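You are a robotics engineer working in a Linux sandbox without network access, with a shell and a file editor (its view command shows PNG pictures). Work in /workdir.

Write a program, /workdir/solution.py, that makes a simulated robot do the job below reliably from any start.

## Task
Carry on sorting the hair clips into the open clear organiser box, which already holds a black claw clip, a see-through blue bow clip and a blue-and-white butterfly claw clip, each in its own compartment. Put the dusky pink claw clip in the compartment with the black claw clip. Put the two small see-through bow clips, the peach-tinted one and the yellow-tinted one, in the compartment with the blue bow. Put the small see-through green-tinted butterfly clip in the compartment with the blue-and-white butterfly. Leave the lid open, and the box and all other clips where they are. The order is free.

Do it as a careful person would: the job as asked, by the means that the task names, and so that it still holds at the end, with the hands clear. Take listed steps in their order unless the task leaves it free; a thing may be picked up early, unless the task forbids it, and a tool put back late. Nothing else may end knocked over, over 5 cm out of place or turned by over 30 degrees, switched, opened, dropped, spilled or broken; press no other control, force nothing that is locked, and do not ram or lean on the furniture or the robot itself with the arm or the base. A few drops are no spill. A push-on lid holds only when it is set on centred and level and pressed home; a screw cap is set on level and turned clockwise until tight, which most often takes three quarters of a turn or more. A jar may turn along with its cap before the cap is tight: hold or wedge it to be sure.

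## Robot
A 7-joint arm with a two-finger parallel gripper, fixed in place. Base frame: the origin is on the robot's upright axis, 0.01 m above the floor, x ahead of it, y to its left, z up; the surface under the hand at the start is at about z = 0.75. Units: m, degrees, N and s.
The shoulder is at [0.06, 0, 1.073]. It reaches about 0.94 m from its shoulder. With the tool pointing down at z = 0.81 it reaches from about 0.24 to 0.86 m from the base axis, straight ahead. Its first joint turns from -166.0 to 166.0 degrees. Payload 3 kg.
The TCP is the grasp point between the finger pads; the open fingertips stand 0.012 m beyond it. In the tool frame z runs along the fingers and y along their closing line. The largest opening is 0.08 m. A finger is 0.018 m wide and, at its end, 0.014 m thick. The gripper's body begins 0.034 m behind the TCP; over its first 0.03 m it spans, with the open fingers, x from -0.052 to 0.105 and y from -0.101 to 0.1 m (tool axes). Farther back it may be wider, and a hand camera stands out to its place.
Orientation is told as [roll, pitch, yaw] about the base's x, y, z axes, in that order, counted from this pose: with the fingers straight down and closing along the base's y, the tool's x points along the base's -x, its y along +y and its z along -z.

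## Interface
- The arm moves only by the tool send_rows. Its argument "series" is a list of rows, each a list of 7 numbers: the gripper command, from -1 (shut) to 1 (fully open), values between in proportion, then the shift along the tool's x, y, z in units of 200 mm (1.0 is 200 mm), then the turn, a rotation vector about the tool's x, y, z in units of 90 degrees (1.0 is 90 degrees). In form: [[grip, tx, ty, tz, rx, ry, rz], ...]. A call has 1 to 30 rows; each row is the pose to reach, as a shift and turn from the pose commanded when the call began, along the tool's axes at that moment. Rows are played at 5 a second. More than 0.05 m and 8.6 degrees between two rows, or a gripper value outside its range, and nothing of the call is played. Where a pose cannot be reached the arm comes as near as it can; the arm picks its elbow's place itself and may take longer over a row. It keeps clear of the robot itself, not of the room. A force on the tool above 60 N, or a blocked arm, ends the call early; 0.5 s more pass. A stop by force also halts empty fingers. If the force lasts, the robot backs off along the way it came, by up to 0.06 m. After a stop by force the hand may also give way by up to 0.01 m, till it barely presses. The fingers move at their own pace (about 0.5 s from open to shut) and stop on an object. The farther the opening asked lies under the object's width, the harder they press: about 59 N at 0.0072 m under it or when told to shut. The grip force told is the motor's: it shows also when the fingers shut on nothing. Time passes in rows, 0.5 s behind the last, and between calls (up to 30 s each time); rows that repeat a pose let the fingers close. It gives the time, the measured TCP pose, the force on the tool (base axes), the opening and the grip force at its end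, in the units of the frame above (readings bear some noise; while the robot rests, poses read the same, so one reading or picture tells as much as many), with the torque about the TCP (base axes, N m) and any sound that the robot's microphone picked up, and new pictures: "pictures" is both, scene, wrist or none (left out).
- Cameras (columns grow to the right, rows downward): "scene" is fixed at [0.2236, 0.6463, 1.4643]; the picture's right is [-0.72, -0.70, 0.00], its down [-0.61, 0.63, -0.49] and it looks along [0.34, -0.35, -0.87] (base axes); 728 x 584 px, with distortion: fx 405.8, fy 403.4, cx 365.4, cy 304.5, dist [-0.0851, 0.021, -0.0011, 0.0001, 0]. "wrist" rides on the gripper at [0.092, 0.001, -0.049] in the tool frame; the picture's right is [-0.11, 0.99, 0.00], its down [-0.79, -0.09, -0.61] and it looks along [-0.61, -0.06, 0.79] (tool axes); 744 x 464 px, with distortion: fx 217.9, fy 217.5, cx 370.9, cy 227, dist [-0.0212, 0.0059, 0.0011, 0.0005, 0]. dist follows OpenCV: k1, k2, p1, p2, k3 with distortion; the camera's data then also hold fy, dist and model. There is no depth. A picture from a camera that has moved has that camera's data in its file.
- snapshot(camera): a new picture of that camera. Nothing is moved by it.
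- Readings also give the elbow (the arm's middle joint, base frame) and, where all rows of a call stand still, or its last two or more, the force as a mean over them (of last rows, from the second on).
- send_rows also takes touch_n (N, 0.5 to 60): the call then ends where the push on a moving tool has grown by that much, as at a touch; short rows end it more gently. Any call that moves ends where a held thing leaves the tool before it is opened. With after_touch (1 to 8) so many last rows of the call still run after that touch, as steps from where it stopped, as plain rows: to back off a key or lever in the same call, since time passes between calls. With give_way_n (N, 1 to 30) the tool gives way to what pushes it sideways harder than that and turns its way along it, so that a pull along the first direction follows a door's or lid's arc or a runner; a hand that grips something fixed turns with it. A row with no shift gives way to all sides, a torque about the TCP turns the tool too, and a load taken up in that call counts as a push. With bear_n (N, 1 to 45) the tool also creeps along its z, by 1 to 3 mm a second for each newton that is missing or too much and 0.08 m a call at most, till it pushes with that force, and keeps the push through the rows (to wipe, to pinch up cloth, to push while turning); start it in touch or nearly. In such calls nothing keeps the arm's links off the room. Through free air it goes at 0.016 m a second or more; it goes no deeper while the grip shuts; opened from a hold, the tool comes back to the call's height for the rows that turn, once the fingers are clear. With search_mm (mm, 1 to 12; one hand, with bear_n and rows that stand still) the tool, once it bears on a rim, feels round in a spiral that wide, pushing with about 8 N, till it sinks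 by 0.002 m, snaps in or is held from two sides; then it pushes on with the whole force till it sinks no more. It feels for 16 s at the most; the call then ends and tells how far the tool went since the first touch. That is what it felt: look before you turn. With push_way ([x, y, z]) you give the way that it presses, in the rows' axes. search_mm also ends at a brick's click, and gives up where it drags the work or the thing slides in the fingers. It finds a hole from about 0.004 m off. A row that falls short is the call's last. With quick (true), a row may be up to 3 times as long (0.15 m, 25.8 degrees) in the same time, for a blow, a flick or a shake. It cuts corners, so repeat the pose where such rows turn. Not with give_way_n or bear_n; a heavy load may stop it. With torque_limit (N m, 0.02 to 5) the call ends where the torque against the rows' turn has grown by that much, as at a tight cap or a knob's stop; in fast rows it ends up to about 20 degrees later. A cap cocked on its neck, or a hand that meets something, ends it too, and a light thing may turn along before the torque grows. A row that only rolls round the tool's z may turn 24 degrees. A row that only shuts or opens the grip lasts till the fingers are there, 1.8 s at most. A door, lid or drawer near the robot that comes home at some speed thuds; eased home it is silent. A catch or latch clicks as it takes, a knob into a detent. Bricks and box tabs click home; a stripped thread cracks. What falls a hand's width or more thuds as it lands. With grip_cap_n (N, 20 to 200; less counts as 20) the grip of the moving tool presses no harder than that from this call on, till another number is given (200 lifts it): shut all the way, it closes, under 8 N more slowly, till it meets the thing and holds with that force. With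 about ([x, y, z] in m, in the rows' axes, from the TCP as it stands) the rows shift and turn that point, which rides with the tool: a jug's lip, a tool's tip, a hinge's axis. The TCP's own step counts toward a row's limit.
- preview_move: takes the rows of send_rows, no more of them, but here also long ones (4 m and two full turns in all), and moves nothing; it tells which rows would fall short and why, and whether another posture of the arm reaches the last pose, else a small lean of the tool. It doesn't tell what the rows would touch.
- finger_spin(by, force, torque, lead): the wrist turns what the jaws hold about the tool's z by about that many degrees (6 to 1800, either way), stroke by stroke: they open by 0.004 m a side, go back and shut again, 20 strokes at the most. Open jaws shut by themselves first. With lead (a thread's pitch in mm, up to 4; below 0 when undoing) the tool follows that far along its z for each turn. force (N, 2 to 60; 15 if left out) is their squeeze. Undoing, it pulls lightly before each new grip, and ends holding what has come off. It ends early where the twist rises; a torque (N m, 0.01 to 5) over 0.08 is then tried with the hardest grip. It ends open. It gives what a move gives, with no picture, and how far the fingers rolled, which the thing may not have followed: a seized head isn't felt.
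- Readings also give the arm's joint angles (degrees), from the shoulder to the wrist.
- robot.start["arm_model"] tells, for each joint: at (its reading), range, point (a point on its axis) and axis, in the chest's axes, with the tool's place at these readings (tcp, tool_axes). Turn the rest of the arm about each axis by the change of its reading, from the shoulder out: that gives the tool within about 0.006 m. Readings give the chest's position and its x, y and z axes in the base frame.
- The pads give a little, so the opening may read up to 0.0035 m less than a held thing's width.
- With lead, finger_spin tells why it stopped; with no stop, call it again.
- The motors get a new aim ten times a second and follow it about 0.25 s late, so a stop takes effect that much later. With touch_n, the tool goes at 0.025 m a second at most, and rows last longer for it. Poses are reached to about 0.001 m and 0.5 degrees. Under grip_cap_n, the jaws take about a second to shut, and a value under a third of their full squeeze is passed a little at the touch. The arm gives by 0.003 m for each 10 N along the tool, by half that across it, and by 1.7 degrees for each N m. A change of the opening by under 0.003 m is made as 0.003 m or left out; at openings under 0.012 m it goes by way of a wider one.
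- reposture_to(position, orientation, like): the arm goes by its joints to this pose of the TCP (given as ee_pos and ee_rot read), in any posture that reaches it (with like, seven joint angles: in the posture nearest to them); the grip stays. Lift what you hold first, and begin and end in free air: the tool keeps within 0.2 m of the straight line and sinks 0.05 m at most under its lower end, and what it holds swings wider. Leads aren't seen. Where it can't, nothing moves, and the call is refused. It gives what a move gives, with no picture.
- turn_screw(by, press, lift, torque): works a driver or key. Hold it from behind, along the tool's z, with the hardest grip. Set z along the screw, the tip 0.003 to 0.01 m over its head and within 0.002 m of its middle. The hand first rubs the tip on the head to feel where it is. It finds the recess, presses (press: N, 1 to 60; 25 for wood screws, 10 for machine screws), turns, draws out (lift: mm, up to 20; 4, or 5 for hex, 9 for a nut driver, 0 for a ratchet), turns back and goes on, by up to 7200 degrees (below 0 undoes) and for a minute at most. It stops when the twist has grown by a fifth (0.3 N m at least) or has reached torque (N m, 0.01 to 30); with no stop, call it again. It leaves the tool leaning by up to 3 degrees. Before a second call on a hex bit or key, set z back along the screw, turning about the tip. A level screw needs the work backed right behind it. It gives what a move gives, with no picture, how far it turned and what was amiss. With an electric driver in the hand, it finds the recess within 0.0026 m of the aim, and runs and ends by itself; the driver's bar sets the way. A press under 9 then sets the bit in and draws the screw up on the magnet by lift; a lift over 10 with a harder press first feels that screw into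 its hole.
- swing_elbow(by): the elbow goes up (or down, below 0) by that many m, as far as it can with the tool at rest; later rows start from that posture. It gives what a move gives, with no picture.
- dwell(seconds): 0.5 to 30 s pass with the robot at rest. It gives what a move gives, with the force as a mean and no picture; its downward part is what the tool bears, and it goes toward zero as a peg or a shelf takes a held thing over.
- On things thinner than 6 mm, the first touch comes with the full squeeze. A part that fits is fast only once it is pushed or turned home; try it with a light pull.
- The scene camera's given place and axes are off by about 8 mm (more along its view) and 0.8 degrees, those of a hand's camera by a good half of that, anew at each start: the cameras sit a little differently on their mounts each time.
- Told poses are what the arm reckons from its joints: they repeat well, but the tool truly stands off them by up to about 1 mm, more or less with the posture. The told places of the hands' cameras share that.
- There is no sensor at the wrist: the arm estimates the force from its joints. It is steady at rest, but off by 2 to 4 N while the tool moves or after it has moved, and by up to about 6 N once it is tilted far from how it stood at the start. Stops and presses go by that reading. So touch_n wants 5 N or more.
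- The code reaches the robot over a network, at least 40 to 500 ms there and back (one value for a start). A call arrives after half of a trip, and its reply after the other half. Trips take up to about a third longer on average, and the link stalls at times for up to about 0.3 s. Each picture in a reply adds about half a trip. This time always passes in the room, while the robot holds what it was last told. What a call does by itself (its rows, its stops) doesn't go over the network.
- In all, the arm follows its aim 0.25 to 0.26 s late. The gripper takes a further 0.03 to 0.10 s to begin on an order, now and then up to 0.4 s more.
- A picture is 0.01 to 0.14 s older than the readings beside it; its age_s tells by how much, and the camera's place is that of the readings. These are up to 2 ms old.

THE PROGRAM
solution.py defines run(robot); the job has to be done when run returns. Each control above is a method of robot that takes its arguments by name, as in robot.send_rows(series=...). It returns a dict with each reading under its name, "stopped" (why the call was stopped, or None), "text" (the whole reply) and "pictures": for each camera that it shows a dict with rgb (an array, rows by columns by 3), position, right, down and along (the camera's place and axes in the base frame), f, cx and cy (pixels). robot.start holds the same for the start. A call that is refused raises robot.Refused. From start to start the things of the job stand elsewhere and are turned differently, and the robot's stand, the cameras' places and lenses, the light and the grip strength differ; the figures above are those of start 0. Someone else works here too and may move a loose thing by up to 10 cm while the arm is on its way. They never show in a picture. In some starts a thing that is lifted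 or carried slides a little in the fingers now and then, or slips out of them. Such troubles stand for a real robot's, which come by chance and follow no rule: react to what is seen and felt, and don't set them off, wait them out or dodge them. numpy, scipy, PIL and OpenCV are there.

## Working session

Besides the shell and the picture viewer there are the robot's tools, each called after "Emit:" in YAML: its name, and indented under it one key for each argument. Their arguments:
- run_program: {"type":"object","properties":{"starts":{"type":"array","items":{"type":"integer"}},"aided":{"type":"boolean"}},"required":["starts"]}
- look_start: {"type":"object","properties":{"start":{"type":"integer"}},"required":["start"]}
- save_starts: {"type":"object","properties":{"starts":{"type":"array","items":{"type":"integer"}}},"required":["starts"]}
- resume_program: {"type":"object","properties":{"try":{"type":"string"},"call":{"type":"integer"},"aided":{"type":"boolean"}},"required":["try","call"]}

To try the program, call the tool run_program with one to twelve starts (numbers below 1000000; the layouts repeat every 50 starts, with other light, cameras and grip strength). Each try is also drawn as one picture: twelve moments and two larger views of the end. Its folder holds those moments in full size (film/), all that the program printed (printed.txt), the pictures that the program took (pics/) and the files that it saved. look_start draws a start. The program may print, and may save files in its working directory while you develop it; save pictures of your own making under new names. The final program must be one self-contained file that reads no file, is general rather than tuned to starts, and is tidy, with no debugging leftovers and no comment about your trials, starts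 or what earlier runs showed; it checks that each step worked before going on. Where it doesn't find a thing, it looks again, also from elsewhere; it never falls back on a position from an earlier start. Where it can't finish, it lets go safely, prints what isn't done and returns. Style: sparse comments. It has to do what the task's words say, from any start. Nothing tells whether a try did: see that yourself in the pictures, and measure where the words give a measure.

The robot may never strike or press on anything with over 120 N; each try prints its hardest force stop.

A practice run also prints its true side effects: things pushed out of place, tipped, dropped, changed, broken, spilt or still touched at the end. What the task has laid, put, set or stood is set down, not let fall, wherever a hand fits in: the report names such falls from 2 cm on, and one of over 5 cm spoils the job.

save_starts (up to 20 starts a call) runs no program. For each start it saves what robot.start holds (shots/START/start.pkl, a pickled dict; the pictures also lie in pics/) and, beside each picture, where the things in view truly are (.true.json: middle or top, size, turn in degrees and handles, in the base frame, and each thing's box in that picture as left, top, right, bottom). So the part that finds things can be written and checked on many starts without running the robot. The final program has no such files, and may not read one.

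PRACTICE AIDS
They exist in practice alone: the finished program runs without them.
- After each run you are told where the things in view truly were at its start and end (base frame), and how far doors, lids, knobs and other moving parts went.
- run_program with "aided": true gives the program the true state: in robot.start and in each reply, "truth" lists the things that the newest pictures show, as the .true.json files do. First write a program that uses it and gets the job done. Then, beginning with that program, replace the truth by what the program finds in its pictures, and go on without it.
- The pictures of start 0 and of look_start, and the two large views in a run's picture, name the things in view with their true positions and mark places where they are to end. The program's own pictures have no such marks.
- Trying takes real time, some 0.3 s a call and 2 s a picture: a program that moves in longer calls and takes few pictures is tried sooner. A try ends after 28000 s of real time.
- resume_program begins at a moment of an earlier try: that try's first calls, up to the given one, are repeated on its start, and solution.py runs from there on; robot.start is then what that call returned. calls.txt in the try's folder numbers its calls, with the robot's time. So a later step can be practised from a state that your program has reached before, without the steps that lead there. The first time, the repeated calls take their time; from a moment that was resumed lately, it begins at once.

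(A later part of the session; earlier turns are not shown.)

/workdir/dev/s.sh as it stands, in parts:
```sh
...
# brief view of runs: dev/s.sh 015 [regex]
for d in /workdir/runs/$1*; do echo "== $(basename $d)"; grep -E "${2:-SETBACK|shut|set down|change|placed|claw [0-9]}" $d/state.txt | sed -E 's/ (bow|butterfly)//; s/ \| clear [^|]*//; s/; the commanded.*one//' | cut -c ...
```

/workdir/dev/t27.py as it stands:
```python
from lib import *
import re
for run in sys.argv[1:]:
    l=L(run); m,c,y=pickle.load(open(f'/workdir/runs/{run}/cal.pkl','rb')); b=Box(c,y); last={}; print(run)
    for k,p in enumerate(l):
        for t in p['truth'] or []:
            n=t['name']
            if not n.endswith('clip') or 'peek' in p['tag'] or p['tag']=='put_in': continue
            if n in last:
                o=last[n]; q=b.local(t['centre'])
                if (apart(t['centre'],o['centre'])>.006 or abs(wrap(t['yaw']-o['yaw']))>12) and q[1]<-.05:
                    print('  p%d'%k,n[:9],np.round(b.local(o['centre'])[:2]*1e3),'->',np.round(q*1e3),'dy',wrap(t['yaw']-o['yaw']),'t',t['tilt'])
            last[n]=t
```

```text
truly, at the end (base frame, m): pink claw hair clip middle [0.728, 0.236, 0.772], turned -4.0 degrees; organiser box first compartment top [0.741, 0.237, 0.766], turned -92.0 degrees; peach bow hair clip middle [0.733, 0.162, 0.773], turned 66.0 degrees; organiser box third compartment top [0.738, 0.162, 0.766], turned -92.0 degrees; green butterfly hair clip middle [0.712, 0.087, 0.771], turned 73.0 degrees; organiser box fifth compartment top [0.736, 0.087, 0.766], turned -92.0 degrees; yellow bow hair clip middle [0.722, 0.164, 0.778], turned -31.0 degrees; pink claw hair clip jaw middle [0.728, 0.239, 0.786], turned to -0.0 degrees (shut 0.0, open 52.0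); black claw hair clip jaw middle [0.766, 0.236, 0.781], turned to -0.0 degrees (shut 0.0, open 52.0); black claw hair clip middle [0.764, 0.236, 0.772], turned -94.0 degrees; blue bow hair clip middle [0.757, 0.163, 0.779], turned -100.0 degrees; yellow bow hair clip jaw middle [0.726, 0.167, 0.775], turned to -0.0 degrees (shut 0.0, open 24.0); clear organiser box middle [0.735, 0.143, 0.791], turned -92.0 degrees; yellow box handle middle [0.817, 0.141, 0.794], turned to 0.3 degrees (shut 0.0, open 90.0); organiser box lid middle [0.842, 0.14, 0.795], turned to 194.0 degrees (shut 0.0, open 194.0); blue butterfly claw hair clip jaw middle [0.751, 0.086, 0.79], turned to -0.0 degrees (shut 0.0, open 52.0)
truly, parts that move: pink flat hair clip jaw turns from 0 (shut) to 26 (open) degrees: -0 at the start, -0 to -0 on the way, -0 at the end; blue flat hair clip jaw turns from 0 (shut) to 26 (open) degrees: -0 at the start, -0 to -0 on the way, -0 at the end; black flat hair clip jaw turns from 0 (shut) to 26 (open) degrees: -0 at the start, -0 to -0 on the way, -0 at the end; frosted flat hair clip jaw turns from 0 (shut) to 26 (open) degrees: -0 at the start, -0 to -0 on the way, -0 at the end; blue butterfly claw hair clip jaw turns from 0 (shut) to 52 (open) degrees: -0 at the start, -0 to -0 on the way, -0 at the end; yellow box handle turns from 0 (shut) to 90 (open) degrees: 0.2 at the start, 0.2 to 0.3 on the way, 0.3 at the end; organiser box lid turns from 0 (shut) to 194 (open) degrees: 194 at the start, 194 to 194 on the way, 194 at the end; black claw hair clip jaw turns from 0 (shut) to 52 (open) degrees: -0 at the start, -0 to -0 on the way, -0 at the end
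Trying again: stopped in row 4: the held thing left the tool; the commanded pose is now the measured one

start 125: the program ran to its end; ended at 480 s after 329 calls; force stops 60, the hardest at 503 N; side effects: none; picture: runs/017_start125/film.png
truly, at the start (base frame, m): pink claw hair clip middle [0.655, 0.46, 0.767], turned -16.0 degrees; organiser box first compartment top [0.738, 0.373, 0.764], turned -88.0 degrees; peach bow hair clip middle [0.512, 0.529, 0.768], turned -5.0 degrees; organiser box third compartment top [0.741, 0.299, 0.764], turned -88.0 degrees; green butterfly hair clip middle [0.557, 0.43, 0.768], turned 107.0 degrees; organiser box fifth compartment top [0.744, 0.224, 0.764], turned -88.0 degrees; yellow bow hair clip middle [0.699, 0.632, 0.768], turned 31.0 degrees; silver bow hair clip middle [0.53, 0.183, 0.768], turned -1.0 degrees; white plush rabbit middle [0.598, 0.066, 0.778]; cream spotted bow hair clip middle [0.536, 0.224, 0.77], turned 3.0 degrees; pink flat hair clip jaw middle [0.602, 0.173, 0.773], turned to -0.0 degrees (shut 0.0, open 26.0); pink flat hair clip middle [0.596, 0.169, 0.767], turned -145.0 degrees; blue flat hair clip jaw middle [0.607, 0.166, 0.767], turned to -0.0 degrees (shut 0.0, open 26.0); blue flat hair clip middle [0.602, 0.159, 0.762], turned -122.0 degrees; pink plush hair clip jaw middle [0.688, 0.088, 0.795], turned to -0.0 degrees (shut 0.0, open 24.0); pink bear hair clip middle [0.56, 0.257, 0.769], turned -85.0 degrees
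truly, at the end (base frame, m): pink claw hair clip middle [0.726, 0.371, 0.77], turned 2.0 degrees; peach bow hair clip middle [0.73, 0.295, 0.77], turned -86.0 degrees; organiser box third compartment top [0.74, 0.298, 0.764], turned -87.0 degrees; green butterfly hair clip middle [0.728, 0.221, 0.77], turned 76.0 degrees; organiser box fifth compartment top [0.744, 0.223, 0.764], turned -87.0 degrees; yellow bow hair clip middle [0.715, 0.219, 0.776], turned 19.0 degrees; organiser box lid middle [0.845, 0.284, 0.793], turned to 194.0 degrees (shut 0.0, open 194.0); pink basket left handle middle [0.908, 0.055, 0.843], turned to -0.0 degrees (shut 0.0, open 100.0); yellow box handle middle [0.821, 0.283, 0.792], turned to 0.4 degrees (shut 0.0, open 90.0); organiser box latch middle [0.91, 0.287, 0.78], turned to 70.0 degrees (shut 0.0, open 100.0); blue butterfly claw hair clip jaw middle [0.759, 0.223, 0.788], turned to -0.0 degrees (shut 0.0, open 52.0); blue butterfly claw hair clip middle [0.759, 0.223, 0.774], turned -107.0 degrees; blue bow hair clip middle [0.76, 0.3, 0.777], turned -95.0 degrees; clear organiser box middle [0.738, 0.279, 0.789], turned -87.0 degrees; green butterfly hair clip jaw middle [0.732, 0.22, 0.767], turned to -0.0 degrees (shut 0.0, open 24.0); black glasses right arm middle [0.914, -0.006, 0.836], turned to 0.0 degrees (shut 0.0, open 88.0)
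truly, parts that move: pink flat hair clip jaw turns from 0 (shut) to 26 (open) degrees: -0 at the start, -0 to -0 on the way, -0 at the end; blue flat hair clip jaw turns from 0 (shut) to 26 (open) degrees: -0 at the start, -0 to -0 on the way, -0 at the end; pink plush hair clip jaw turns from 0 (shut) to 24 (open) degrees: -0 at the start, -0 to -0 on the way, -0 at the end; blue butterfly claw hair clip jaw turns from 0 (shut) to 52 (open) degrees: -0 at the start, -0 to -0 on the way, -0 at the end; yellow box handle turns from 0 (shut) to 90 (open) degrees: 0.3 at the start, 0.3 to 0.4 on the way, 0.4 at the end; organiser box lid turns from 0 (shut) to 194 (open) degrees: 194 at the start, 194 to 194 on the way, 194 at the end; frosted flat hair clip jaw turns from 0 (shut) to 26 (open) degrees: -0 at the start, -0 to -0 on the way, -0 at the end; black claw hair clip jaw turns from 0 (shut) to 52 (open) degrees: -0 at the start, -0 to -0 on the way, -0 at the end
again: stopped in row 2: the force on the tool passed its limit at 106 N (the readings are from after the stop); the commanded pose is now the measured one
Trying again: stopped in row 2: the force on the tool passed its limit at 90 N (the readings are from after the stop); the commanded pose is now the measured one
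Trying again: stopped in row 2: the force on the tool passed its limit at 78 N (the readings are from after the stop); the commanded pose is now the measured one
Trying again: stopped in row 2: the force on the tool passed its limit at 114 N (the readings are from after the stop); the commanded pose is now the measured one
Trying again: stopped in row 2: the force on the tool passed its limit at 78 N (the readings are from after the stop); the commanded pose is now the measured one
Trying again: stopped in row 2: the force on the tool passed its limit at 76 N (the readings are from after the stop); the commanded pose is now the measured one
Trying again: stopped in row 2: the force on the tool passed its limit at 143 N (the readings are from after the stop); the commanded pose is now the measured one
Trying again: stopped in row 3: the force on the tool passed its limit at 60 N (the readings are from after the stop); the commanded pose is now the measured one
Trying again: stopped in row 3: the force on the tool passed its limit at 106 N (the readings are from after the stop); the commanded pose is now the measured one
Trying again: stopped in row 2: the force on the tool passed its limit at 103 N (the readings are from after the stop); the commanded pose is now the measured one
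Trying again: stopped in row 2: the force on the tool passed its limit at 91 N (the readings are from after the stop); the commanded pose is now the measured one
Trying again: stopped in row 2: the force on the tool passed its limit at 114 N (the readings are from after the stop); the commanded pose is now the measured one
Trying again: stopped in row 2: the force on the tool passed its limit at 76 N (the readings are from after the stop); the commanded pose is now the measured one
Trying again: stopped in row 2: the force on the tool passed its limit at 130 N (the readings are from after the stop); the commanded pose is now the measured one
Trying again: stopped in row 1: the force on the tool passed its limit at 60 N (the readings are from after the stop); the commanded pose is now the measured one
Not done: the yellow bow clip was not seen to end in its compartment.

start 129: the program ran to its end; ended at 335 s after 162 calls; force stops 0; side effects: green butterfly hair clip was let fall 2 cm into its place; picture: runs/017_start129/film.png
truly, at the start (base frame, m): pink claw hair clip middle [0.705, 0.238, 0.76], turned -32.0 degrees; organiser box first compartment top [0.795, 0.174, 0.756], turned -88.0 degrees; peach bow hair clip middle [0.781, 0.23, 0.76], turned -88.0 degrees; organiser box third compartment top [0.797, 0.099, 0.756], turned -88.0 degrees; green butterfly hair clip middle [0.605, 0.233, 0.76], turned 129.0 degrees; organiser box fifth compartment top [0.799, 0.024, 0.756], turned -88.0 degrees; yellow bow hair clip middle [0.542, 0.355, 0.76], turned 17.0 degrees
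truly, at the end (base frame, m): pink claw hair clip middle [0.783, 0.172, 0.763], turned 0.0 degrees; organiser box first compartment top [0.795, 0.174, 0.756], turned -88.0 degrees; peach bow hair clip middle [0.787, 0.098, 0.763], turned -81.0 degrees; organiser box third compartment top [0.797, 0.099, 0.756], turned -88.0 degrees; green butterfly hair clip middle [0.784, 0.023, 0.763], turned 61.0 degrees; organiser box fifth compartment top [0.799, 0.024, 0.756], turned -88.0 degrees; yellow bow hair clip middle [0.772, 0.098, 0.768], turned 61.0 degrees; pink claw hair clip jaw middle [0.782, 0.175, 0.776], turned to -0.0 degrees (shut 0.0, open 52.0); black claw hair clip jaw middle [0.82, 0.175, 0.771], turned to -0.0 degrees (shut 0.0, open 52.0); black claw hair clip middle [0.817, 0.175, 0.762], turned -90.0 degrees; blue bow hair clip middle [0.815, 0.101, 0.77], turned -93.0 degrees; clear organiser box middle [0.794, 0.08, 0.781], turned -88.0 degrees; yellow box handle middle [0.877, 0.083, 0.785], turned to 0.4 degrees (shut 0.0, open 90.0); organiser box lid middle [0.902, 0.083, 0.785], turned to 194.0 degrees (shut 0.0, open 194.0); blue butterfly claw hair clip jaw middle [0.814, 0.024, 0.78], turned to -0.0 degrees (shut 0.0, open 52.0); blue butterfly claw hair clip middle [0.814, 0.023, 0.766], turned -108.0 degrees
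truly, parts that move: yellow bow hair clip jaw turns from 0 (shut) to 24 (open) degrees: -0 at the start, -0 to -0 on the way, -0 at the end; clear shell hair clip jaw turns from 0 (shut) to 24 (open) degrees: -0 at the start, -0 to -0 on the way, -0 at the end; pink claw hair clip jaw turns from 0 (shut) to 52 (open) degrees: -0 at the start, -0 to -0 on the way, -0 at the end; black flat hair clip jaw turns from 0 (shut) to 26 (open) degrees: -0 at the start, -0 to -0 on the way, -0 at the end; black claw hair clip jaw turns from 0 (shut) to 52 (open) degrees: -0 at the start, -0 to -0 on the way, -0 at the end; blue butterfly claw hair clip jaw turns from 0 (shut) to 52 (open) degrees: -0 at the start, -0 to -0 on the way, -0 at the end; yellow box handle turns from 0 (shut) to 90 (open) degrees: 0.3 at the start, 0.3 to 0.4 on the way, 0.4 at the end; organiser box lid turns from 0 (shut) to 194 (open) degrees: 194 at the start, 194 to 194 on the way, 194 at the end

start 115: the program ran to its end; ended at 365 s after 179 calls; force stops 0; side effects: green butterfly hair clip was let fall 3 cm into its place; picture: runs/017_start115/film.png
truly, at the start (base frame, m): pink claw hair clip middle [0.454, -0.602, 0.775], turned -114.0 degrees; organiser box first compartment top [0.317, -0.707, 0.772], turned -173.0 degrees; peach bow hair clip middle [0.579, -0.553, 0.775], turned -44.0 degrees; organiser box third compartment top [0.243, -0.715, 0.772], turned -173.0 degrees; green butterfly hair clip middle [0.374, -0.441, 0.775], turned 102.0 degrees; organiser box fifth compartment top [0.168, -0.724, 0.772], turned -173.0 degrees; yellow bow hair clip middle [0.077, -0.45, 0.775], turned -133.0 degrees; white plush rabbit middle [0.023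, -0.561, 0.785]; silver bow hair clip middle [0.136, -0.51, 0.776], turned -164.0 degrees; cream spotted bow hair clip middle [0.18, -0.494, 0.778], turned -85.0 degrees; pink flat hair clip jaw middle [0.132, -0.569, 0.78], turned to -0.0 degrees (shut 0.0, open 26.0); pink flat hair clip middle [0.129, -0.563, 0.775], turned 111.0 degrees; blue flat hair clip middle [0.119, -0.567, 0.77], turned 133.0 degrees; blue flat hair clip jaw middle [0.124, -0.573, 0.774], turned to -0.0 degrees (shut 0.0, open 26.0); pink plush hair clip jaw middle [0.048, -0.65, 0.802], turned to -0.0 degrees (shut 0.0, open 24.0); pink plush hair clip middle [0.049, -0.654, 0.798], turned -82.0 degrees
truly, at the end (base frame, m): pink claw hair clip middle [0.314, -0.695, 0.778], turned -88.0 degrees; organiser box first compartment top [0.317, -0.707, 0.772], turned -173.0 degrees; peach bow hair clip middle [0.241, -0.707, 0.779], turned 3.0 degrees; organiser box third compartment top [0.243, -0.715, 0.772], turned -173.0 degrees; green butterfly hair clip middle [0.166, -0.709, 0.778], turned 155.0 degrees; organiser box fifth compartment top [0.168, -0.724, 0.772], turned -173.0 degrees; yellow bow hair clip middle [0.239, -0.688, 0.778], turned -178.0 degrees; pink claw hair clip jaw middle [0.317, -0.695, 0.792], turned to -0.0 degrees (shut 0.0, open 52.0); black claw hair clip jaw middle [0.321, -0.732, 0.786], turned to -0.0 degrees (shut 0.0, open 52.0); black claw hair clip middle [0.32, -0.73, 0.777], turned -173.0 degrees; blue bow hair clip middle [0.246, -0.733, 0.785], turned -178.0 degrees; clear organiser box middle [0.224, -0.714, 0.796], turned -173.0 degrees; yellow bow hair clip jaw middle [0.239, -0.692, 0.774], turned to -0.0 degrees (shut 0.0, open 24.0); yellow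 box handle middle [0.233, -0.797, 0.8], turned to 0.4 degrees (shut 0.0, open 90.0); organiser box lid middle [0.236, -0.821, 0.8], turned to 194.0 degrees (shut 0.0, open 194.0); frosted flat hair clip jaw middle [0.252, -0.596, 0.774], turned to -0.0 degrees (shut 0.0, open 26.0)
truly, parts that move: pink flat hair clip jaw turns from 0 (shut) to 26 (open) degrees: -0 at the start, -0 to -0 on the way, -0 at the end; blue flat hair clip jaw turns from 0 (shut) to 26 (open) degrees: -0 at the start, -0 to -0 on the way, -0 at the end; pink plush hair clip jaw turns from 0 (shut) to 24 (open) degrees: -0 at the start, -0 to -0 on the way, -0 at the end; stapler arm turns from 0 (shut) to 9 (open) degrees: -0 at the start, -0 to -0 on the way, -0 at the end; black flat hair clip jaw turns from 0 (shut) to 26 (open) degrees: -0 at the start, -0 to -0 on the way, -0 at the end; frosted flat hair clip jaw turns from 0 (shut) to 26 (open) degrees: -0 at the start, -0 to -0 on the way, -0 at the end; pink claw hair clip jaw turns from 0 (shut) to 52 (open) degrees: -0 at the start, -0 to -0 on the way, -0 at the end; black claw hair clip jaw turns from 0 (shut) to 52 (open) degrees: -0 at the start, -0 to -0 on the way, -0 at the end
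Trying again: the fingers shut on nothing

start 121: the program ran to its end; ended at 1646 s after 1017 calls; force stops 0; side effects: none; picture: runs/017_start121/film.png
truly, at the start (base frame, m): pink claw hair clip middle [0.709, 0.295, 0.764], turned -23.0 degrees; organiser box first compartment top [0.798, 0.199, 0.761], turned -84.0 degrees; peach bow hair clip middle [0.653, 0.303, 0.764], turned -80.0 degrees; organiser box third compartment top [0.806, 0.125, 0.761], turned -84.0 degrees; green butterfly hair clip middle [0.677, 0.223, 0.764], turned -16.0 degrees; organiser box fifth compartment top [0.814, 0.05, 0.761], turned -84.0 degrees; yellow bow hair clip middle [0.507, 0.055, 0.764], turned 127.0 degrees; silver bow hair clip middle [0.571, 0.024, 0.765], turned -40.0 degrees; cream spotted bow hair clip middle [0.57, 0.077, 0.767], turned -6.0 degrees; pink bear hair clip middle [0.599, 0.106, 0.766], turned -95.0 degrees; white plush rabbit middle [0.603, -0.09, 0.775]; long pale pink hair clip middle [0.617, 0.084, 0.764], turned -5.0 degrees; white plush rabbit hair clip middle [0.604, -0.09, 0.763], turned -27.0 degrees; lilac flower hair clip middle [0.646, 0.08, 0.771], turned 6.0 degrees; blue star hair clip middle [0.636, 0.109, 0.765], turned -105.0 degrees; pink flat hair clip middle [0.655, 0.04, 0.764], turned 153.0 degrees
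truly, at the end (base frame, m): pink claw hair clip middle [0.709, 0.295, 0.764], turned -23.0 degrees; organiser box first compartment top [0.798, 0.199, 0.761], turned -84.0 degrees; peach bow hair clip middle [0.805, 0.121, 0.769], turned 51.0 degrees; organiser box third compartment top [0.806, 0.125, 0.761], turned -84.0 degrees; green butterfly hair clip middle [0.729, 0.183, 0.764], turned 39.0 degrees; organiser box fifth compartment top [0.814, 0.05, 0.761], turned -84.0 degrees; yellow bow hair clip middle [0.783, 0.12, 0.769], turned 76.0 degrees; frosted flat hair clip jaw middle [0.695, 0.135, 0.763], turned to -0.0 degrees (shut 0.0, open 26.0); black claw hair clip jaw middle [0.82, 0.202, 0.775], turned to -0.0 degrees (shut 0.0, open 52.0); pink claw hair clip jaw middle [0.71, 0.298, 0.778], turned to -0.0 degrees (shut 0.0, open 52.0); frosted flat hair clip middle [0.689, 0.131, 0.759], turned -148.0 degrees; black flat hair clip jaw middle [0.657, 0.119, 0.77], turned to -0.0 degrees (shut 0.0, open 26.0); black claw hair clip middle [0.818, 0.202, 0.766], turned -87.0 degrees; yellow bow hair clip jaw middle [0.786, 0.119, 0.764], turned to -0.0 degrees (shut 0.0, open 24.0); clear organiser box middle [0.805, 0.106, 0.785], turned -84.0 degrees; black flat hair clip middle [0.659, 0.113, 0.765], turned -58.0 degrees
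truly, parts that move: pink flat hair clip jaw turns from 0 (shut) to 26 (open) degrees: -0 at the start, -0 to -0 on the way, -0 at the end; blue flat hair clip jaw turns from 0 (shut) to 26 (open) degrees: -0 at the start, -0 to -0 on the way, -0 at the end; pink plush hair clip jaw turns from 0 (shut) to 24 (open) degrees: -0 at the start, -0 to -0 on the way, -0 at the end; black flat hair clip jaw turns from 0 (shut) to 26 (open) degrees: -0 at the start, -0 to -0 on the way, -0 at the end; pink claw hair clip jaw turns from 0 (shut) to 52 (open) degrees: -0 at the start, -0 to -0 on the way, -0 at the end; frosted flat hair clip jaw turns from 0 (shut) to 26 (open) degrees: -0 at the start, -0 to -0 on the way, -0 at the end; pink bear hair clip jaw turns from 0 (shut) to 24 (open) degrees: -0 at the start, -0 to -0 on the way, -0 at the end; blue star hair clip jaw turns from 0 (shut) to 24 (open) degrees: -0 at the start, -0 to -0 on the way, -0 at the end
for the hand at the green butterfly
Trying again: no room for the hand at the green butterfly
Trying again: no room for the hand at the green butterfly
Trying again: no room for the hand at the green butterfly
Trying again: no room for the hand at the green butterfly
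Trying again: no room for the hand at the green butterfly
Trying again: no room for the hand at the green butterfly
Trying again: no room for the hand at the green butterfly
Trying again: no room for the hand at the green butterfly
Trying again: no room for the hand at the green butterfly
Trying again: no room for the hand at the green butterfly
Trying again: no room for the hand at the green butterfly
Trying again: no room for the hand at the green butterfly
Trying again: no room for the hand at the green butterfly
Trying again: no room for the hand at the green butterfly
Trying again: no room for the hand at the green butterfly
Trying again: no room for the hand at the green butterfly
Trying again: no room for the hand at the green butterfly
Trying again: no room for the hand at the green butterfly
Trying again: no room for the hand at the green butterfly
Trying again: no room for the hand at the green butterfly
Trying again: no room for the hand at the green butterfly
Trying again: no room for the hand at the green butterfly
Trying again: no room for the hand at the green butterfly
Trying again: no room for the hand at the green butterfly
Trying again: no room for the hand at the green butterfly
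Trying again: no room for the hand at the green butterfly
Trying again: no room for the hand at the green butterfly
Trying again: no room for the hand at the green butterfly
Trying again: no room for the hand at the green butterfly
Trying again: no room for the hand at the green butterfly
Trying again: no room for the hand at the green butterfly
Trying again: no room for the hand at the green butterfly
Trying again: no room for the hand at the green butterfly
Trying again: no room for the hand at the green butterfly
Trying again: no room for the hand at the green butterfly
Trying again: no room for the hand at the green butterfly
Trying again: no room for the hand at the green butterfly
Trying again: no room for the hand at the green butterfly
Trying again: no room for the hand at the green butterfly
Trying again: no room for the hand at the green butterfly
Not done: the green butterfly clip was not seen to end in its compartment.
Not done: the pink claw clip was not seen to end in its compartment.

start 128: the program ran to its end; ended at 197 s after 126 calls; force stops 0; side effects: clip blue tipped; green butterfly hair clip was let fall 2 cm into its place; picture: runs/017_start128/film.png
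truly, at the start (base frame, m): pink claw hair clip middle [0.729, 0.166, 0.756], turned -28.0 degrees; organiser box first compartment top [0.824, 0.047, 0.753], turned -104.0 degrees; peach bow hair clip middle [0.59, 0.311, 0.756], turned -133.0 degrees; organiser box third compartment top [0.805, -0.026, 0.753], turned -104.0 degrees; green butterfly hair clip middle [0.493, 0.111, 0.756], turned -96.0 degrees; organiser box fifth compartment top [0.786, -0.099, 0.753], turned -104.0 degrees; yellow bow hair clip middle [0.817, 0.335, 0.756], turned -73.0 degrees
truly, at the end (base frame, m): pink claw hair clip middle [0.811, 0.048, 0.759], turned -18.0 degrees; organiser box first compartment top [0.823, 0.047, 0.753], turned -104.0 degrees; peach bow hair clip middle [0.797, -0.026, 0.759], turned -116.0 degrees; organiser box third compartment top [0.805, -0.026, 0.753], turned -104.0 degrees; green butterfly hair clip middle [0.769, -0.091, 0.759], turned -153.0 degrees; organiser box fifth compartment top [0.786, -0.099, 0.753], turned -104.0 degrees; yellow bow hair clip middle [0.776, -0.02, 0.76], turned -100.0 degrees; pink claw hair clip jaw middle [0.811, 0.051, 0.773], turned to -0.0 degrees (shut 0.0, open 52.0); black claw hair clip jaw middle [0.846, 0.041, 0.767], turned to -0.0 degrees (shut 0.0, open 52.0); black claw hair clip middle [0.844, 0.042, 0.758], turned -107.0 degrees; blue bow hair clip middle [0.829, -0.03, 0.765], turned -130.0 degrees; clear organiser box middle [0.797, -0.043, 0.777], turned -104.0 degrees; blue bow hair clip jaw middle [0.828, -0.027, 0.759], turned to -0.0 degrees (shut 0.0, open 24.0); yellow bow hair clip jaw middle [0.78, -0.021, 0.755], turned to -0.0 degrees (shut 0.0, open 24.0); yellow box handle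 middle [0.877, -0.064, 0.781], turned to 0.3 degrees (shut 0.0, open 90.0); organiser box lid middle [0.901, -0.07, 0.781], turned to 194.0 degrees (shut 0.0, open 194.0)
truly, parts that move: pink claw hair clip jaw turns from 0 (shut) to 52 (open) degrees: -0 at the start, -0 to -0 on the way, -0 at the end; clear shell hair clip jaw turns from 0 (shut) to 24 (open) degrees: -0 at the start, -0 to -0 on the way, -0 at the end; yellow bow hair clip jaw turns from 0 (shut) to 24 (open) degrees: -0 at the start, -0 to -0 on the way, -0 at the end; black claw hair clip jaw turns from 0 (shut) to 52 (open) degrees: -0 at the start, -0 to -0 on the way, -0 at the end; black flat hair clip jaw turns from 0 (shut) to 26 (open) degrees: -0 at the start, -0 to -0 on the way, -0 at the end; blue star hair clip jaw turns from 0 (shut) to 24 (open) degrees: -0 at the start, -0 to -0 on the way, -0 at the end; lilac flower hair clip jaw turns from 0 (shut) to 24 (open) degrees: -0 at the start, -0 to -0 on the way, -0 at the end; blue butterfly claw hair clip jaw turns from 0 (shut) to 52 (open) degrees: -0 at the start, -0 to -0 on the way, -0 at the end

start 101: the program ran to its end; ended at 1570 s after 932 calls; force stops 0; side effects: green butterfly hair clip was let fall 3 cm into its place; picture: runs/017_start101/film.png
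truly, at the start (base frame, m): pink claw hair clip middle [0.665, 0.307, 0.767], turned -18.0 degrees; organiser box first compartment top [0.78, 0.216, 0.764], turned -101.0 degrees; peach bow hair clip middle [0.475, 0.373, 0.768], turned -5.0 degrees; organiser box third compartment top [0.767, 0.142, 0.764], turned -101.0 degrees; green butterfly hair clip middle [0.624, 0.462, 0.768], turned -116.0 degrees; organiser box fifth compartment top [0.753, 0.068, 0.764], turned -101.0 degrees; yellow bow hair clip middle [0.505, 0.237, 0.768], turned -149.0 degrees; silver bow hair clip middle [0.471, 0.054, 0.768], turned -20.0 degrees; cream spotted bow hair clip middle [0.524, 0.079, 0.77], turned -5.0 degrees; pink bear hair clip middle [0.552, 0.11, 0.769], turned -92.0 degrees; white plush rabbit middle [0.565, -0.086, 0.778]; long pale pink hair clip middle [0.572, 0.089, 0.767], turned -2.0 degrees; lilac flower hair clip middle [0.601, 0.086, 0.774], turned 9.0 degrees; blue star hair clip middle [0.588, 0.114, 0.768], turned -103.0 degrees; pink flat hair clip jaw middle [0.626, 0.012, 0.773], turned to -0.0 degrees (shut 0.0, open 26.0); pink flat hair clip middle [0.619, 0.011, 0.768], turned -176.0 degrees
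truly, at the end (base frame, m): pink claw hair clip middle [0.665, 0.307, 0.767], turned -18.0 degrees; organiser box first compartment top [0.78, 0.216, 0.764], turned -101.0 degrees; peach bow hair clip middle [0.753, 0.147, 0.77], turned -101.0 degrees; organiser box third compartment top [0.767, 0.142, 0.764], turned -101.0 degrees; green butterfly hair clip middle [0.729, 0.075, 0.769], turned -85.0 degrees; organiser box fifth compartment top [0.753, 0.068, 0.764], turned -101.0 degrees; yellow bow hair clip middle [0.808, 0.292, 0.766], turned -61.0 degrees; yellow bow hair clip jaw middle [0.808, 0.291, 0.772], turned to -0.0 degrees (shut 0.0, open 24.0); black claw hair clip jaw middle [0.802, 0.212, 0.779], turned to -0.0 degrees (shut 0.0, open 52.0); black claw hair clip middle [0.8, 0.212, 0.77], turned -104.0 degrees; pink claw hair clip jaw middle [0.665, 0.31, 0.781], turned to -0.0 degrees (shut 0.0, open 52.0); blue bow hair clip middle [0.784, 0.139, 0.772], turned -103.0 degrees; clear organiser box middle [0.76, 0.124, 0.789], turned -101.0 degrees; yellow box handle middle [0.841, 0.109, 0.792], turned to 0.3 degrees (shut 0.0, open 90.0); organiser box lid middle [0.866, 0.104, 0.793], turned to 194.0 degrees (shut 0.0, open 194.0); clear shell hair clip middle [0.633, 0.404, 0.768], turned -127.0 degrees
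truly, parts that move: pink flat hair clip jaw turns from 0 (shut) to 26 (open) degrees: -0 at the start, -0 to -0 on the way, -0 at the end; blue butterfly claw hair clip jaw turns from 0 (shut) to 52 (open) degrees: -0 at the start, -0 to -0 on the way, -0 at the end; frosted flat hair clip jaw turns from 0 (shut) to 26 (open) degrees: -0 at the start, -0 to -0 on the way, -0 at the end; pink plush hair clip jaw turns from 0 (shut) to 24 (open) degrees: -0 at the start, -0 to -0 on the way, -0 at the end; blue flat hair clip jaw turns from 0 (shut) to 26 (open) degrees: -0 at the start, -0 to -0 on the way, -0 at the end; yellow box handle turns from 0 (shut) to 90 (open) degrees: 0.3 at the start, 0.3 to 0.3 on the way, 0.3 at the end; organiser box lid turns from 0 (shut) to 194 (open) degrees: 194 at the start, 194 to 194 on the way, 194 at the end; black claw hair clip jaw turns from 0 (shut) to 52 (open) degrees: -0 at the start, -0 to -0 on the way, -0 at the end
r the hand at the yellow bow
Trying again: no room for the hand at the yellow bow
Trying again: no room for the hand at the yellow bow
Trying again: no room for the hand at the yellow bow
Trying again: no room for the hand at the yellow bow
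Trying again: no room for the hand at the yellow bow
Trying again: no room for the hand at the yellow bow
Trying again: no room for the hand at the yellow bow
Trying again: no room for the hand at the yellow bow
Trying again: no room for the hand at the yellow bow
Trying again: no room for the hand at the yellow bow
Trying again: no room for the hand at the yellow bow
Trying again: no room for the hand at the yellow bow
Trying again: no room for the hand at the yellow bow
Trying again: no room for the hand at the yellow bow
Trying again: no room for the hand at the yellow bow
Trying again: no room for the hand at the yellow bow
Trying again: no room for the hand at the yellow bow
Trying again: no room for the hand at the yellow bow
Trying again: no room for the hand at the yellow bow
Trying again: no room for the hand at the yellow bow
Trying again: no room for the hand at the yellow bow
Trying again: no room for the hand at the yellow bow
Trying again: no room for the hand at the yellow bow
Trying again: no room for the hand at the yellow bow
Trying again: no room for the hand at the yellow bow
Trying again: no room for the hand at the yellow bow
Trying again: no room for the hand at the yellow bow
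Trying again: no room for the hand at the yellow bow
Trying again: no room for the hand at the yellow bow
Trying again: no room for the hand at the yellow bow
Trying again: no room for the hand at the yellow bow
Trying again: no room for the hand at the yellow bow
Trying again: no room for the hand at the yellow bow
Trying again: no room for the hand at the yellow bow
Trying again: no room for the hand at the yellow bow
Trying again: no room for the hand at the yellow bow
Trying again: no room for the hand at the yellow bow
Trying again: no room for the hand at the yellow bow
Trying again: no room for the hand at the yellow bow
Trying again: no room for the hand at the yellow bow
Trying again: no room for the hand at the yellow bow
Trying again: no room for the hand at the yellow bow
Trying again: no room for the hand at the yellow bow
Trying again: no room for the hand at the yellow bow
Not done: the yellow bow clip was not seen to end in its compartment.
Not done: the pink claw clip was not seen to end in its compartment.
```

```bash
cd /workdir
for r in 125; do grep -nE 'SETBACK|shut|set down|change|placed|grasp|refit|lowered' runs/017_start$r/state.txt | sed -E 's/; the commanded.*one//' | cut -c1-190 | head -34; grep -n 'limit' runs/017_start$r/moves.txt | head -3 | cut -c1-220; done
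```

```text
15:  50 p16 grasp ((1 (124 -0 0) 0.0381 True 0))
17:  63 p16 shut peach bow 0.024 0.0241 | inhand [ 1. -1.  7.] y1 t0
18:  70 p18 refit [-0.0004 0.0002 -0.0002] -0.02303 0.9333
19:  76 p18 lowered peach bow [-0.0004 -0.0046 0.0198] 0.0221 None | inhand [1. 1. 5.] y1 t21 | clear -0 -3 28 y-0 t0 | blue  -20 18 11 y-2 t0 | peach -18 -5 27 y1 t21
20:  79 p20 placed peach bow | clear -0 -3 28 y-0 t0 | blue  -20 18 11 y-2 t0 | peach -17 -10 9 y1 t35
21:  80 p21 change 0.1839
22:  80 p21 refit [-0.0003 0.0000 -0.0001] 0.01845 0.9333
24:  86 p23 grasp ((96 (172 44 -8) 0.03765 False 0))
26: 108 p25 shut yellow bow 0.0237 0.02365 | inhand [-3.  1.  9.] y-5 t0
27: 116 p26 set down [-0.0871 -0.0828 0.0097] 0.0236 None
29: 125 p28 grasp ((1 (-12 -0 0) 0.03765 True 4.638e-10))
31: 139 p28 shut yellow bow 0.0236 0.02365 | inhand [-1.  1.  6.] y-1 t0
32: 146 p30 refit [0.0004 -0.0000 -0.0002] 0.03004 1
33: 152 p30 lowered yellow bow [0.0005 -0.0091 0.0289] 0.0222 None | inhand [-1. -0.  6.] y1 t18 | clear -1 -3 28 y-0 t0 | blue  -20 18 11 y-2 t0 | yello -19 -9 35 y-179 t18
34: 154 p32 placed yellow bow | clear -1 -3 28 y-0 t0 | blue  -20 18 11 y-2 t0 | yello -19 -9 71 y179 t8
35: 156 p33 change 0.04312
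36: 156 p33 SETBACK the clip does not show in its compartment [-0.0187 -0.0090 0.0849]
52: 237 p53 grasp ((0 (64 -0 0) 0.03418 True 0))
54: 250 p53 shut green butterfly 0.0206 0.02018 | inhand [1. 0. 6.] y-1 t2
55: 257 p55 refit [0.0009 -0.0008 0.0013] -0.01188 0.75
56: 261 p55 lowered green butterfly [0.0001 -0.0127 0.0379] 0.0204 None | inhand [2. 0. 6.] y-0 t2 | clear 0 -3 28 y-0 t0 | blue  -20 18 11 y-2 t1 | green 58 -13 44 y180 t2
57: 264 p57 placed green butterfly | clear 0 -3 28 y-0 t0 | blue  -20 18 11 y-2 t1 | green 58 -16 9 y164 t41
58: 265 p58 change 0.2459
59: 265 p58 refit [0.0008 -0.0006 0.0014] 0.1466 0.8421
62: 275 p62 grasp ((0 (42 -0 0) 0.04957 True 2.324e-05))
64: 284 p62 shut pink claw 0.0355 0.03557 | inhand [ 2. -0. 20.] y-6 t104
65: 290 p64 refit [-0.0008 0.0005 -0.0006] -0.08996 0.8
66: 297 p64 lowered pink claw [-0.0002 -0.0072 0.0341] 0.0355 None | inhand [ 2. -1. 19.] y-7 t106 | clear -0 -2 28 y-0 t0 | blue  -19 19 13 y-2 t17 | pink  -92 -6 27 y84 t106
67: 300 p66 placed pink claw | clear -0 -3 28 y1 t0 | blue  -20 20 16 y-7 t28 | pink  -93 -11 9 y90 t104
68: 300 p67 change 0.1739
69: 300 p67 refit [-0.0004 -0.0001 0.0001] 0.2764 0.8
77: 360 p86 SETBACK stopped in row 21: the force on the tool passed its limit at 60 N (the readings are from a [0.1132 0.1315 0.1051]
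78: 362 p86 SETBACK stopped in row 1: the force on the tool passed its limit at 67 N (the readings are from af [0.1130 0.1301 0.0991]
79: 364 p87 SETBACK stopped in row 3: the force on the tool passed its limit at 75 N (the readings are from af [0.1025 0.1314 0.0976]
132:360.5 21 [0.8775, 0.1715, 0.8664] 0.0795 [-2.1, -0.4, 1.3] [21.7, 67.1, -20.6, 47.9, 22.0, 55.8, -93.9] stopped in row 21: the force on the tool passed its limit at 60 N (the readings are from after the stop); the co
133:361.6 1 [0.8761, 0.1716, 0.8604] 0.0795 [-10.6, 0.7, 5.2] [20.9, 68.9, -19.9, 44.9, 21.3, 58.1, -95.6] stopped in row 1: the force on the tool passed its limit at 67 N (the readings are from after the stop); the comm
135:363.7 11 [0.8769, 0.1822, 0.8589] 0.0795 [-11.8, -0.8, -0.1] [23.1, 68.5, -22.0, 47.0, 22.6, 55.1, -76.1] stopped in row 3: the force on the tool passed its limit at 75 N (the readings are from after the stop); the c
```

```bash
cd /workdir && sed -n '/^146/,/^158/p' runs/017_start125/moves.txt | cut -c1-100; for r in 107 114 118; do echo == $r; grep -E 'SETBACK|shut|set down|change|placed|grasp|down ' runs/017_start$r/state.txt | sed -E 's/; the commanded.*one//; s/ (bow|butterfly)//; s/ \| clear [^|]*//;s/the held thing left the tool/LEFT/' | cut -c1-140 | head -22; done; python3 dev/t27.py 017_start107 017_start114 017_start118 017_start121 017_start101 017_start124 017_start104 017_start115| head -50
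```

```text
146.3 4 [0.7313, 0.2992, 0.8364] 0.0222 [-1.7, 0.3, 3.1] [15.4, 50.0, 11.3, 78.8, -10.4, 52.0, -63.3
147.3 1 [0.7313, 0.2989, 0.8366] 0.0222 [0.2, -0.3, 0.9] [15.8, 50.2, 11.0, 78.3, -10.6, 52.6, -62.6
151.6 18 [0.732, 0.2975, 0.8022] 0.0222 [0.5, -1.1, 1.3] [16.0, 53.6, 10.5, 77.6, -11.3, 49.8, -62.7
153.0 3 [0.732, 0.2975, 0.8024] 0.0252 [0.3, -1.0, 1.4] [16.0, 53.6, 10.5, 77.6, -11.3, 49.8, -62.7]
154.4 4 [0.7317, 0.2968, 0.8363] 0.0252 [-2.8, 0.6, 1.6] [15.6, 50.0, 11.1, 78.7, -10.9, 52.3, -62.8
155.5 1 [0.7321, 0.2979, 0.8462] 0.0252 [-1.0, -2.1, 1.3] [15.6, 49.2, 11.2, 78.6, -10.8, 53.2, -62.
156.7 1 [0.7322, 0.298, 0.8464] 0.08 [-1.2, -2.0, 1.9] [15.6, 49.2, 11.2, 78.6, -10.8, 53.2, -62.9] 
158.2 4 [0.7322, 0.2976, 0.8471] 0.08 [-0.5, 0.9, 2.1] [12.7, 49.6, 15.1, 78.6, -14.6, 53.5, -82.8] 
== 107
  44 p14 grasp ((1 (-3 -0 0) 0.0381 True 0))
  56 p14 down peach [0.0007 -0.0001 0.0004]
  58 p14 shut peach 0.024 0.0241 | inhand [0. 0. 7.] y-1 t0
  75 p18 placed peach| blue  -20 18 11 y-2 t0 | peach -17 -5 10 y175 t12
  77 p19 change 0.128
  83 p21 grasp ((4 (121 2 -3) 0.03418 True 0))
  95 p21 down green [0.0001 0.0003 0.0007]
  98 p21 shut green 0.0204 0.02018 | inhand [-1.  0.  7.] y-0 t0
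 106 p22 SETBACK stopped in row 13: the force on the tool passed its limit at 85 N (the readings are from a [-0.1036 -0.0796 0.0497]
 117 p22 set down [0.0007 0.0000 0.0035] 0.0204 None
 126 p24 grasp ((1 (134 -0 0) 0.03765 True 0))
 139 p24 down yellow [-0.0001 -0.0001 0.0004]
 142 p24 shut yellow 0 0.02365 | inhand [85. 19.  7.] y1 t0
 142 p25 SETBACK the fingers shut on nothing [-0.3040 0.0507 0.0133]
 161 p31 grasp ((1 (120 -0 0) 0.03418 True 0))
 173 p31 down green [-0.0001 0.0011 0.0006]
 176 p31 shut green 0.0204 0.02018 | inhand [0. 0. 7.] y0 t1
 187 p32 SETBACK stopped in row 4: the arm was blocked (hand on something outside); the commanded pose is n [0.0460 -0.1154 0.0591]
 198 p34 grasp ((1 (139 -0 0) 0.03765 True 0))
 210 p34 down yellow [0.0002 -0.0002 0.0005]
 213 p34 shut yellow 0.0234 0.02365 | inhand [-1. -0.  7.] y0 t0
 215 p35 SETBACK stopped in row 4: LEFT [-0.2355 0.1041 0.0495]
== 114
  58 p16 grasp ((36 (149 -0 0) 0.0419 True 0))
  70 p16 down peach [-0.0005 0.0005 0.0016]
  73 p16 shut peach 0.0288 0.0279 | inhand [ 0. -0.  8.] y-3 t0
  78 p17 SETBACK stopped in row 9: LEFT [-0.0400 -0.1214 0.0493]
 153 p33 grasp ((78 (184 27 2) 0.03765 False 0))
 174 p35 down yellow [0.0006 0.0003 0.0003]
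 177 p35 shut yellow 0.0238 0.02365 | inhand [-5.  1.  8.] y-1 t0
 186 p36 set down [-0.1225 -0.0086 0.0026] 0.0238 None
 223 p44 grasp ((1 (2 -0 0) 0.03765 True 1.9e-08))
 236 p44 down yellow [-0.0001 0.0005 0.0013]
 240 p44 shut yellow 0 0.02365 | inhand [74. 58.  6.] y0 t0
 240 p45 SETBACK the fingers shut on nothing [-0.3712 -0.2260 0.0127]
 271 p53 grasp ((1 (-2 -0 0) 0.03765 True 4.304e-10))
 284 p53 down yellow [-0.0009 -0.0003 0.0002]
 287 p53 shut yellow 0.0236 0.02365 | inhand [-1.  0.  7.] y0 t0
 307 p57 placed yellow| blue  -20 19 16 y-9 t27 | yello -16 -5 10 y176 t4
 309 p58 change 0.1252
 317 p60 grasp ((6 (10 -0 0) 0.03418 True 0.01267))
 329 p60 down green [0.0002 -0.0002 0.0000]
 332 p60 shut green 0.0205 0.02018 | inhand [-1. -0.  6.] y-0 t0
 350 p64 placed green| blue  -19 20 16 y-9 t28 | green 50 -19 9 y87 t41
 352 p65 change 0.1485
== 118
  64 p17 grasp ((1 (123 -0 0) 0.0381 True 0))
  75 p17 down peach [0.0001 -0.0002 0.0005]
  78 p17 shut peach 0.0003 0.0241
  78 p18 SETBACK the fingers shut on nothing [-0.0571 -0.2178 0.0130]
 119 p30 grasp ((1 (111 -0 0) 0.0381 True 0))
 130 p30 down peach [0.0003 0.0002 0.0017]
 132 p30 shut peach 0.0241 0.0241 | inhand [1. 1. 7.] y-1 t0
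 148 p34 placed peach| blue  -18 18 11 y-3 t1 | peach -14 -4 10 y166 t8
 149 p35 change 0.1425
 156 p37 grasp ((1 (-1 -0 0) 0.03765 True 0))
 167 p37 down yellow [0.0008 0.0000 0.0005]
 170 p37 shut yellow 0.0238 0.02365 | inhand [ 0. -1.  7.] y1 t1
 178 p38 SETBACK stopped in row 1: LEFT [-0.0197 -0.1024 0.0738]
 185 p40 grasp ((158 (23 -0 0) 0.0379 True 0.2454))
 193 p42 grasp ((157 (23 -0 0) 0.0449 True 0.2849))
 202 p42 down yellow [0.0007 -0.0001 0.0025]
 204 p42 shut yellow 0.0311 0.0309 | inhand [ 4. -2.  8.] y16 t173
 222 p46 placed yellow| blue  -19 17 16 y-9 t27 | yello -18 -8 19 y-129 t172
 223 p47 change 0.28
 230 p49 grasp ((109 (152 16 -9) 0.0439 False 0.01359))
 247 p51 down green [0.0009 0.0002 0.0005]
 249 p51 shut green 0.0308 0.0299 | inhand [-3.  1.  8.] y-0 t0
017_start107
  p67 pink plus [  -7. -130.] -> [  -5. -142.   30.] dy -31.0 t 175
  p67 blue flat [-118. -101.] -> [-120. -106.    1.] dy -14.0 t 0
  p67 frosted f [-107.  -31.] -> [-92. -88.   1.] dy 43.0 t 0
017_start114
  p17 peach bow [-150. -184.] -> [ 118. -113.    6.] dy -144.0 t 0
  p36 yellow bo [-387. -105.] -> [-370. -226.    6.] dy 6.0 t 0
  p45 yellow bo [-370. -226.] -> [-340. -315.    6.] dy -1.0 t 0
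017_start118
  p18 peach bow [ -55. -214.] -> [-142. -200.    7.] dy 0.0 t 0
  p38 yellow bo [-373. -167.] -> [ 15. -98.   7.] dy 96.0 t 173
  p38 black fla [ -40. -113.] -> [ -47. -111.    3.] dy -6.0 t 6
017_start121
  p24 green but [-130. -120.] -> [-86. -72.   6.] dy 55.0 t 0
  p35 yellow bo [-23.  20.] -> [ -23. -113.  122.] dy 1.0 t 2
  p36 yellow bo [ -23. -113.] -> [  39. -158.  123.] dy 175.0 t 1
  p39 yellow bo [-55.  18.] -> [  23. -270.   71.] dy -5.0 t 20
  p40 yellow bo [  23. -270.] -> [  24. -324.   72.] dy -180.0 t 20
  p41 yellow bo [  24. -324.] -> [-117. -151.   72.] dy 12.0 t 20
  p42 yellow bo [-117. -151.] -> [-131.  -99.   72.] dy -180.0 t 20
  p44 yellow bo [-92. -41.] -> [-80. -92.  71.] dy -180.0 t 20
  p45 yellow bo [-80. -92.] -> [  25. -324.   72.] dy -8.0 t 22
  p46 yellow bo [  25. -324.] -> [  23. -270.   72.] dy -180.0 t 22
  p47 yellow bo [  23. -270.] -> [ -27. -176.   71.] dy 5.0 t 24
  p48 yellow bo [ -27. -176.] -> [ -20. -230.   71.] dy -180.0 t 24
  p49 yellow bo [ -20. -230.] -> [ -46. -117.   71.] dy 1.0 t 24
  p50 yellow bo [ -46. -117.] -> [-51. -64.  71.] dy 179.0 t 24
  p51 yellow bo [-51. -64.] -> [-146. -512.   70.] dy 31.0 t 24
  p52 yellow bo [-146. -512.] -> [-115. -553.   71.] dy 179.0 t 24
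  p53 yellow bo [-115. -553.] -> [-82. -93.  71.] dy -26.0 t 24
  p56 yellow bo [-88. -39.] -> [-80. -93.  71.] dy -179.0 t 24
  p60 yellow bo [-88. -40.] -> [-80. -92.  71.] dy -180.0 t 24
  p64 yellow bo [-89. -40.] -> [-79. -92.  70.] dy -180.0 t 24
  p68 yellow bo [-89. -40.] -> [-80. -93.  71.] dy -180.0 t 24
  p72 yellow bo [-89. -41.] -> [-79. -93.  70.] dy -180.0 t 24
  p76 yellow bo [-89. -40.] -> [-79. -93.  70.] dy -180.0 t 25
  p80 yellow bo [-89. -40.] -> [-79. -92.  71.] dy -180.0 t 25
  p84 yellow bo [-89. -39.] -> [-80. -92.  71.] dy -180.0 t 25
  p88 yellow bo [-89. -40.] -> [-80. -92.  70.] dy -179.0 t 25
  p92 yellow bo [-89. -40.] -> [-80. -92.  70.] dy -180.0 t 25
  p96 yellow bo [-89. -39.] -> [-79. -92.  69.] dy -180.0 t 26
  p100 yellow bo [-89. -39.] -> [-79. -92.  70.] dy 179.0 t 26
  p104 yellow bo [-88. -40.] -> [-79. -92.  70.] dy -180.0 t 26
  p108 yellow bo [-89. -40.] -> [-79. -91.  70.] dy 179.0 t 26
  p112 yellow bo [-88. -39.] -> [-79. -92.  70.] dy -179.0 t 26
  p116 yellow bo [-88. -39.] -> [-78. -92.  71.] dy 179.0 t 26
  p120 yellow bo [-87. -39.] -> [-79. -91.  71.] dy 179.0 t 26
  p124 yellow bo [-88. -38.] -> [-79. -92.  70.] dy -179.0 t 26
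  p128 yellow bo [-87. -39.] -> [-78. -92.  70.] dy -179.0 t 27
  p132 yellow bo [-88. -38.] -> [-78. -91.  70.] dy -180.0 t 26
```

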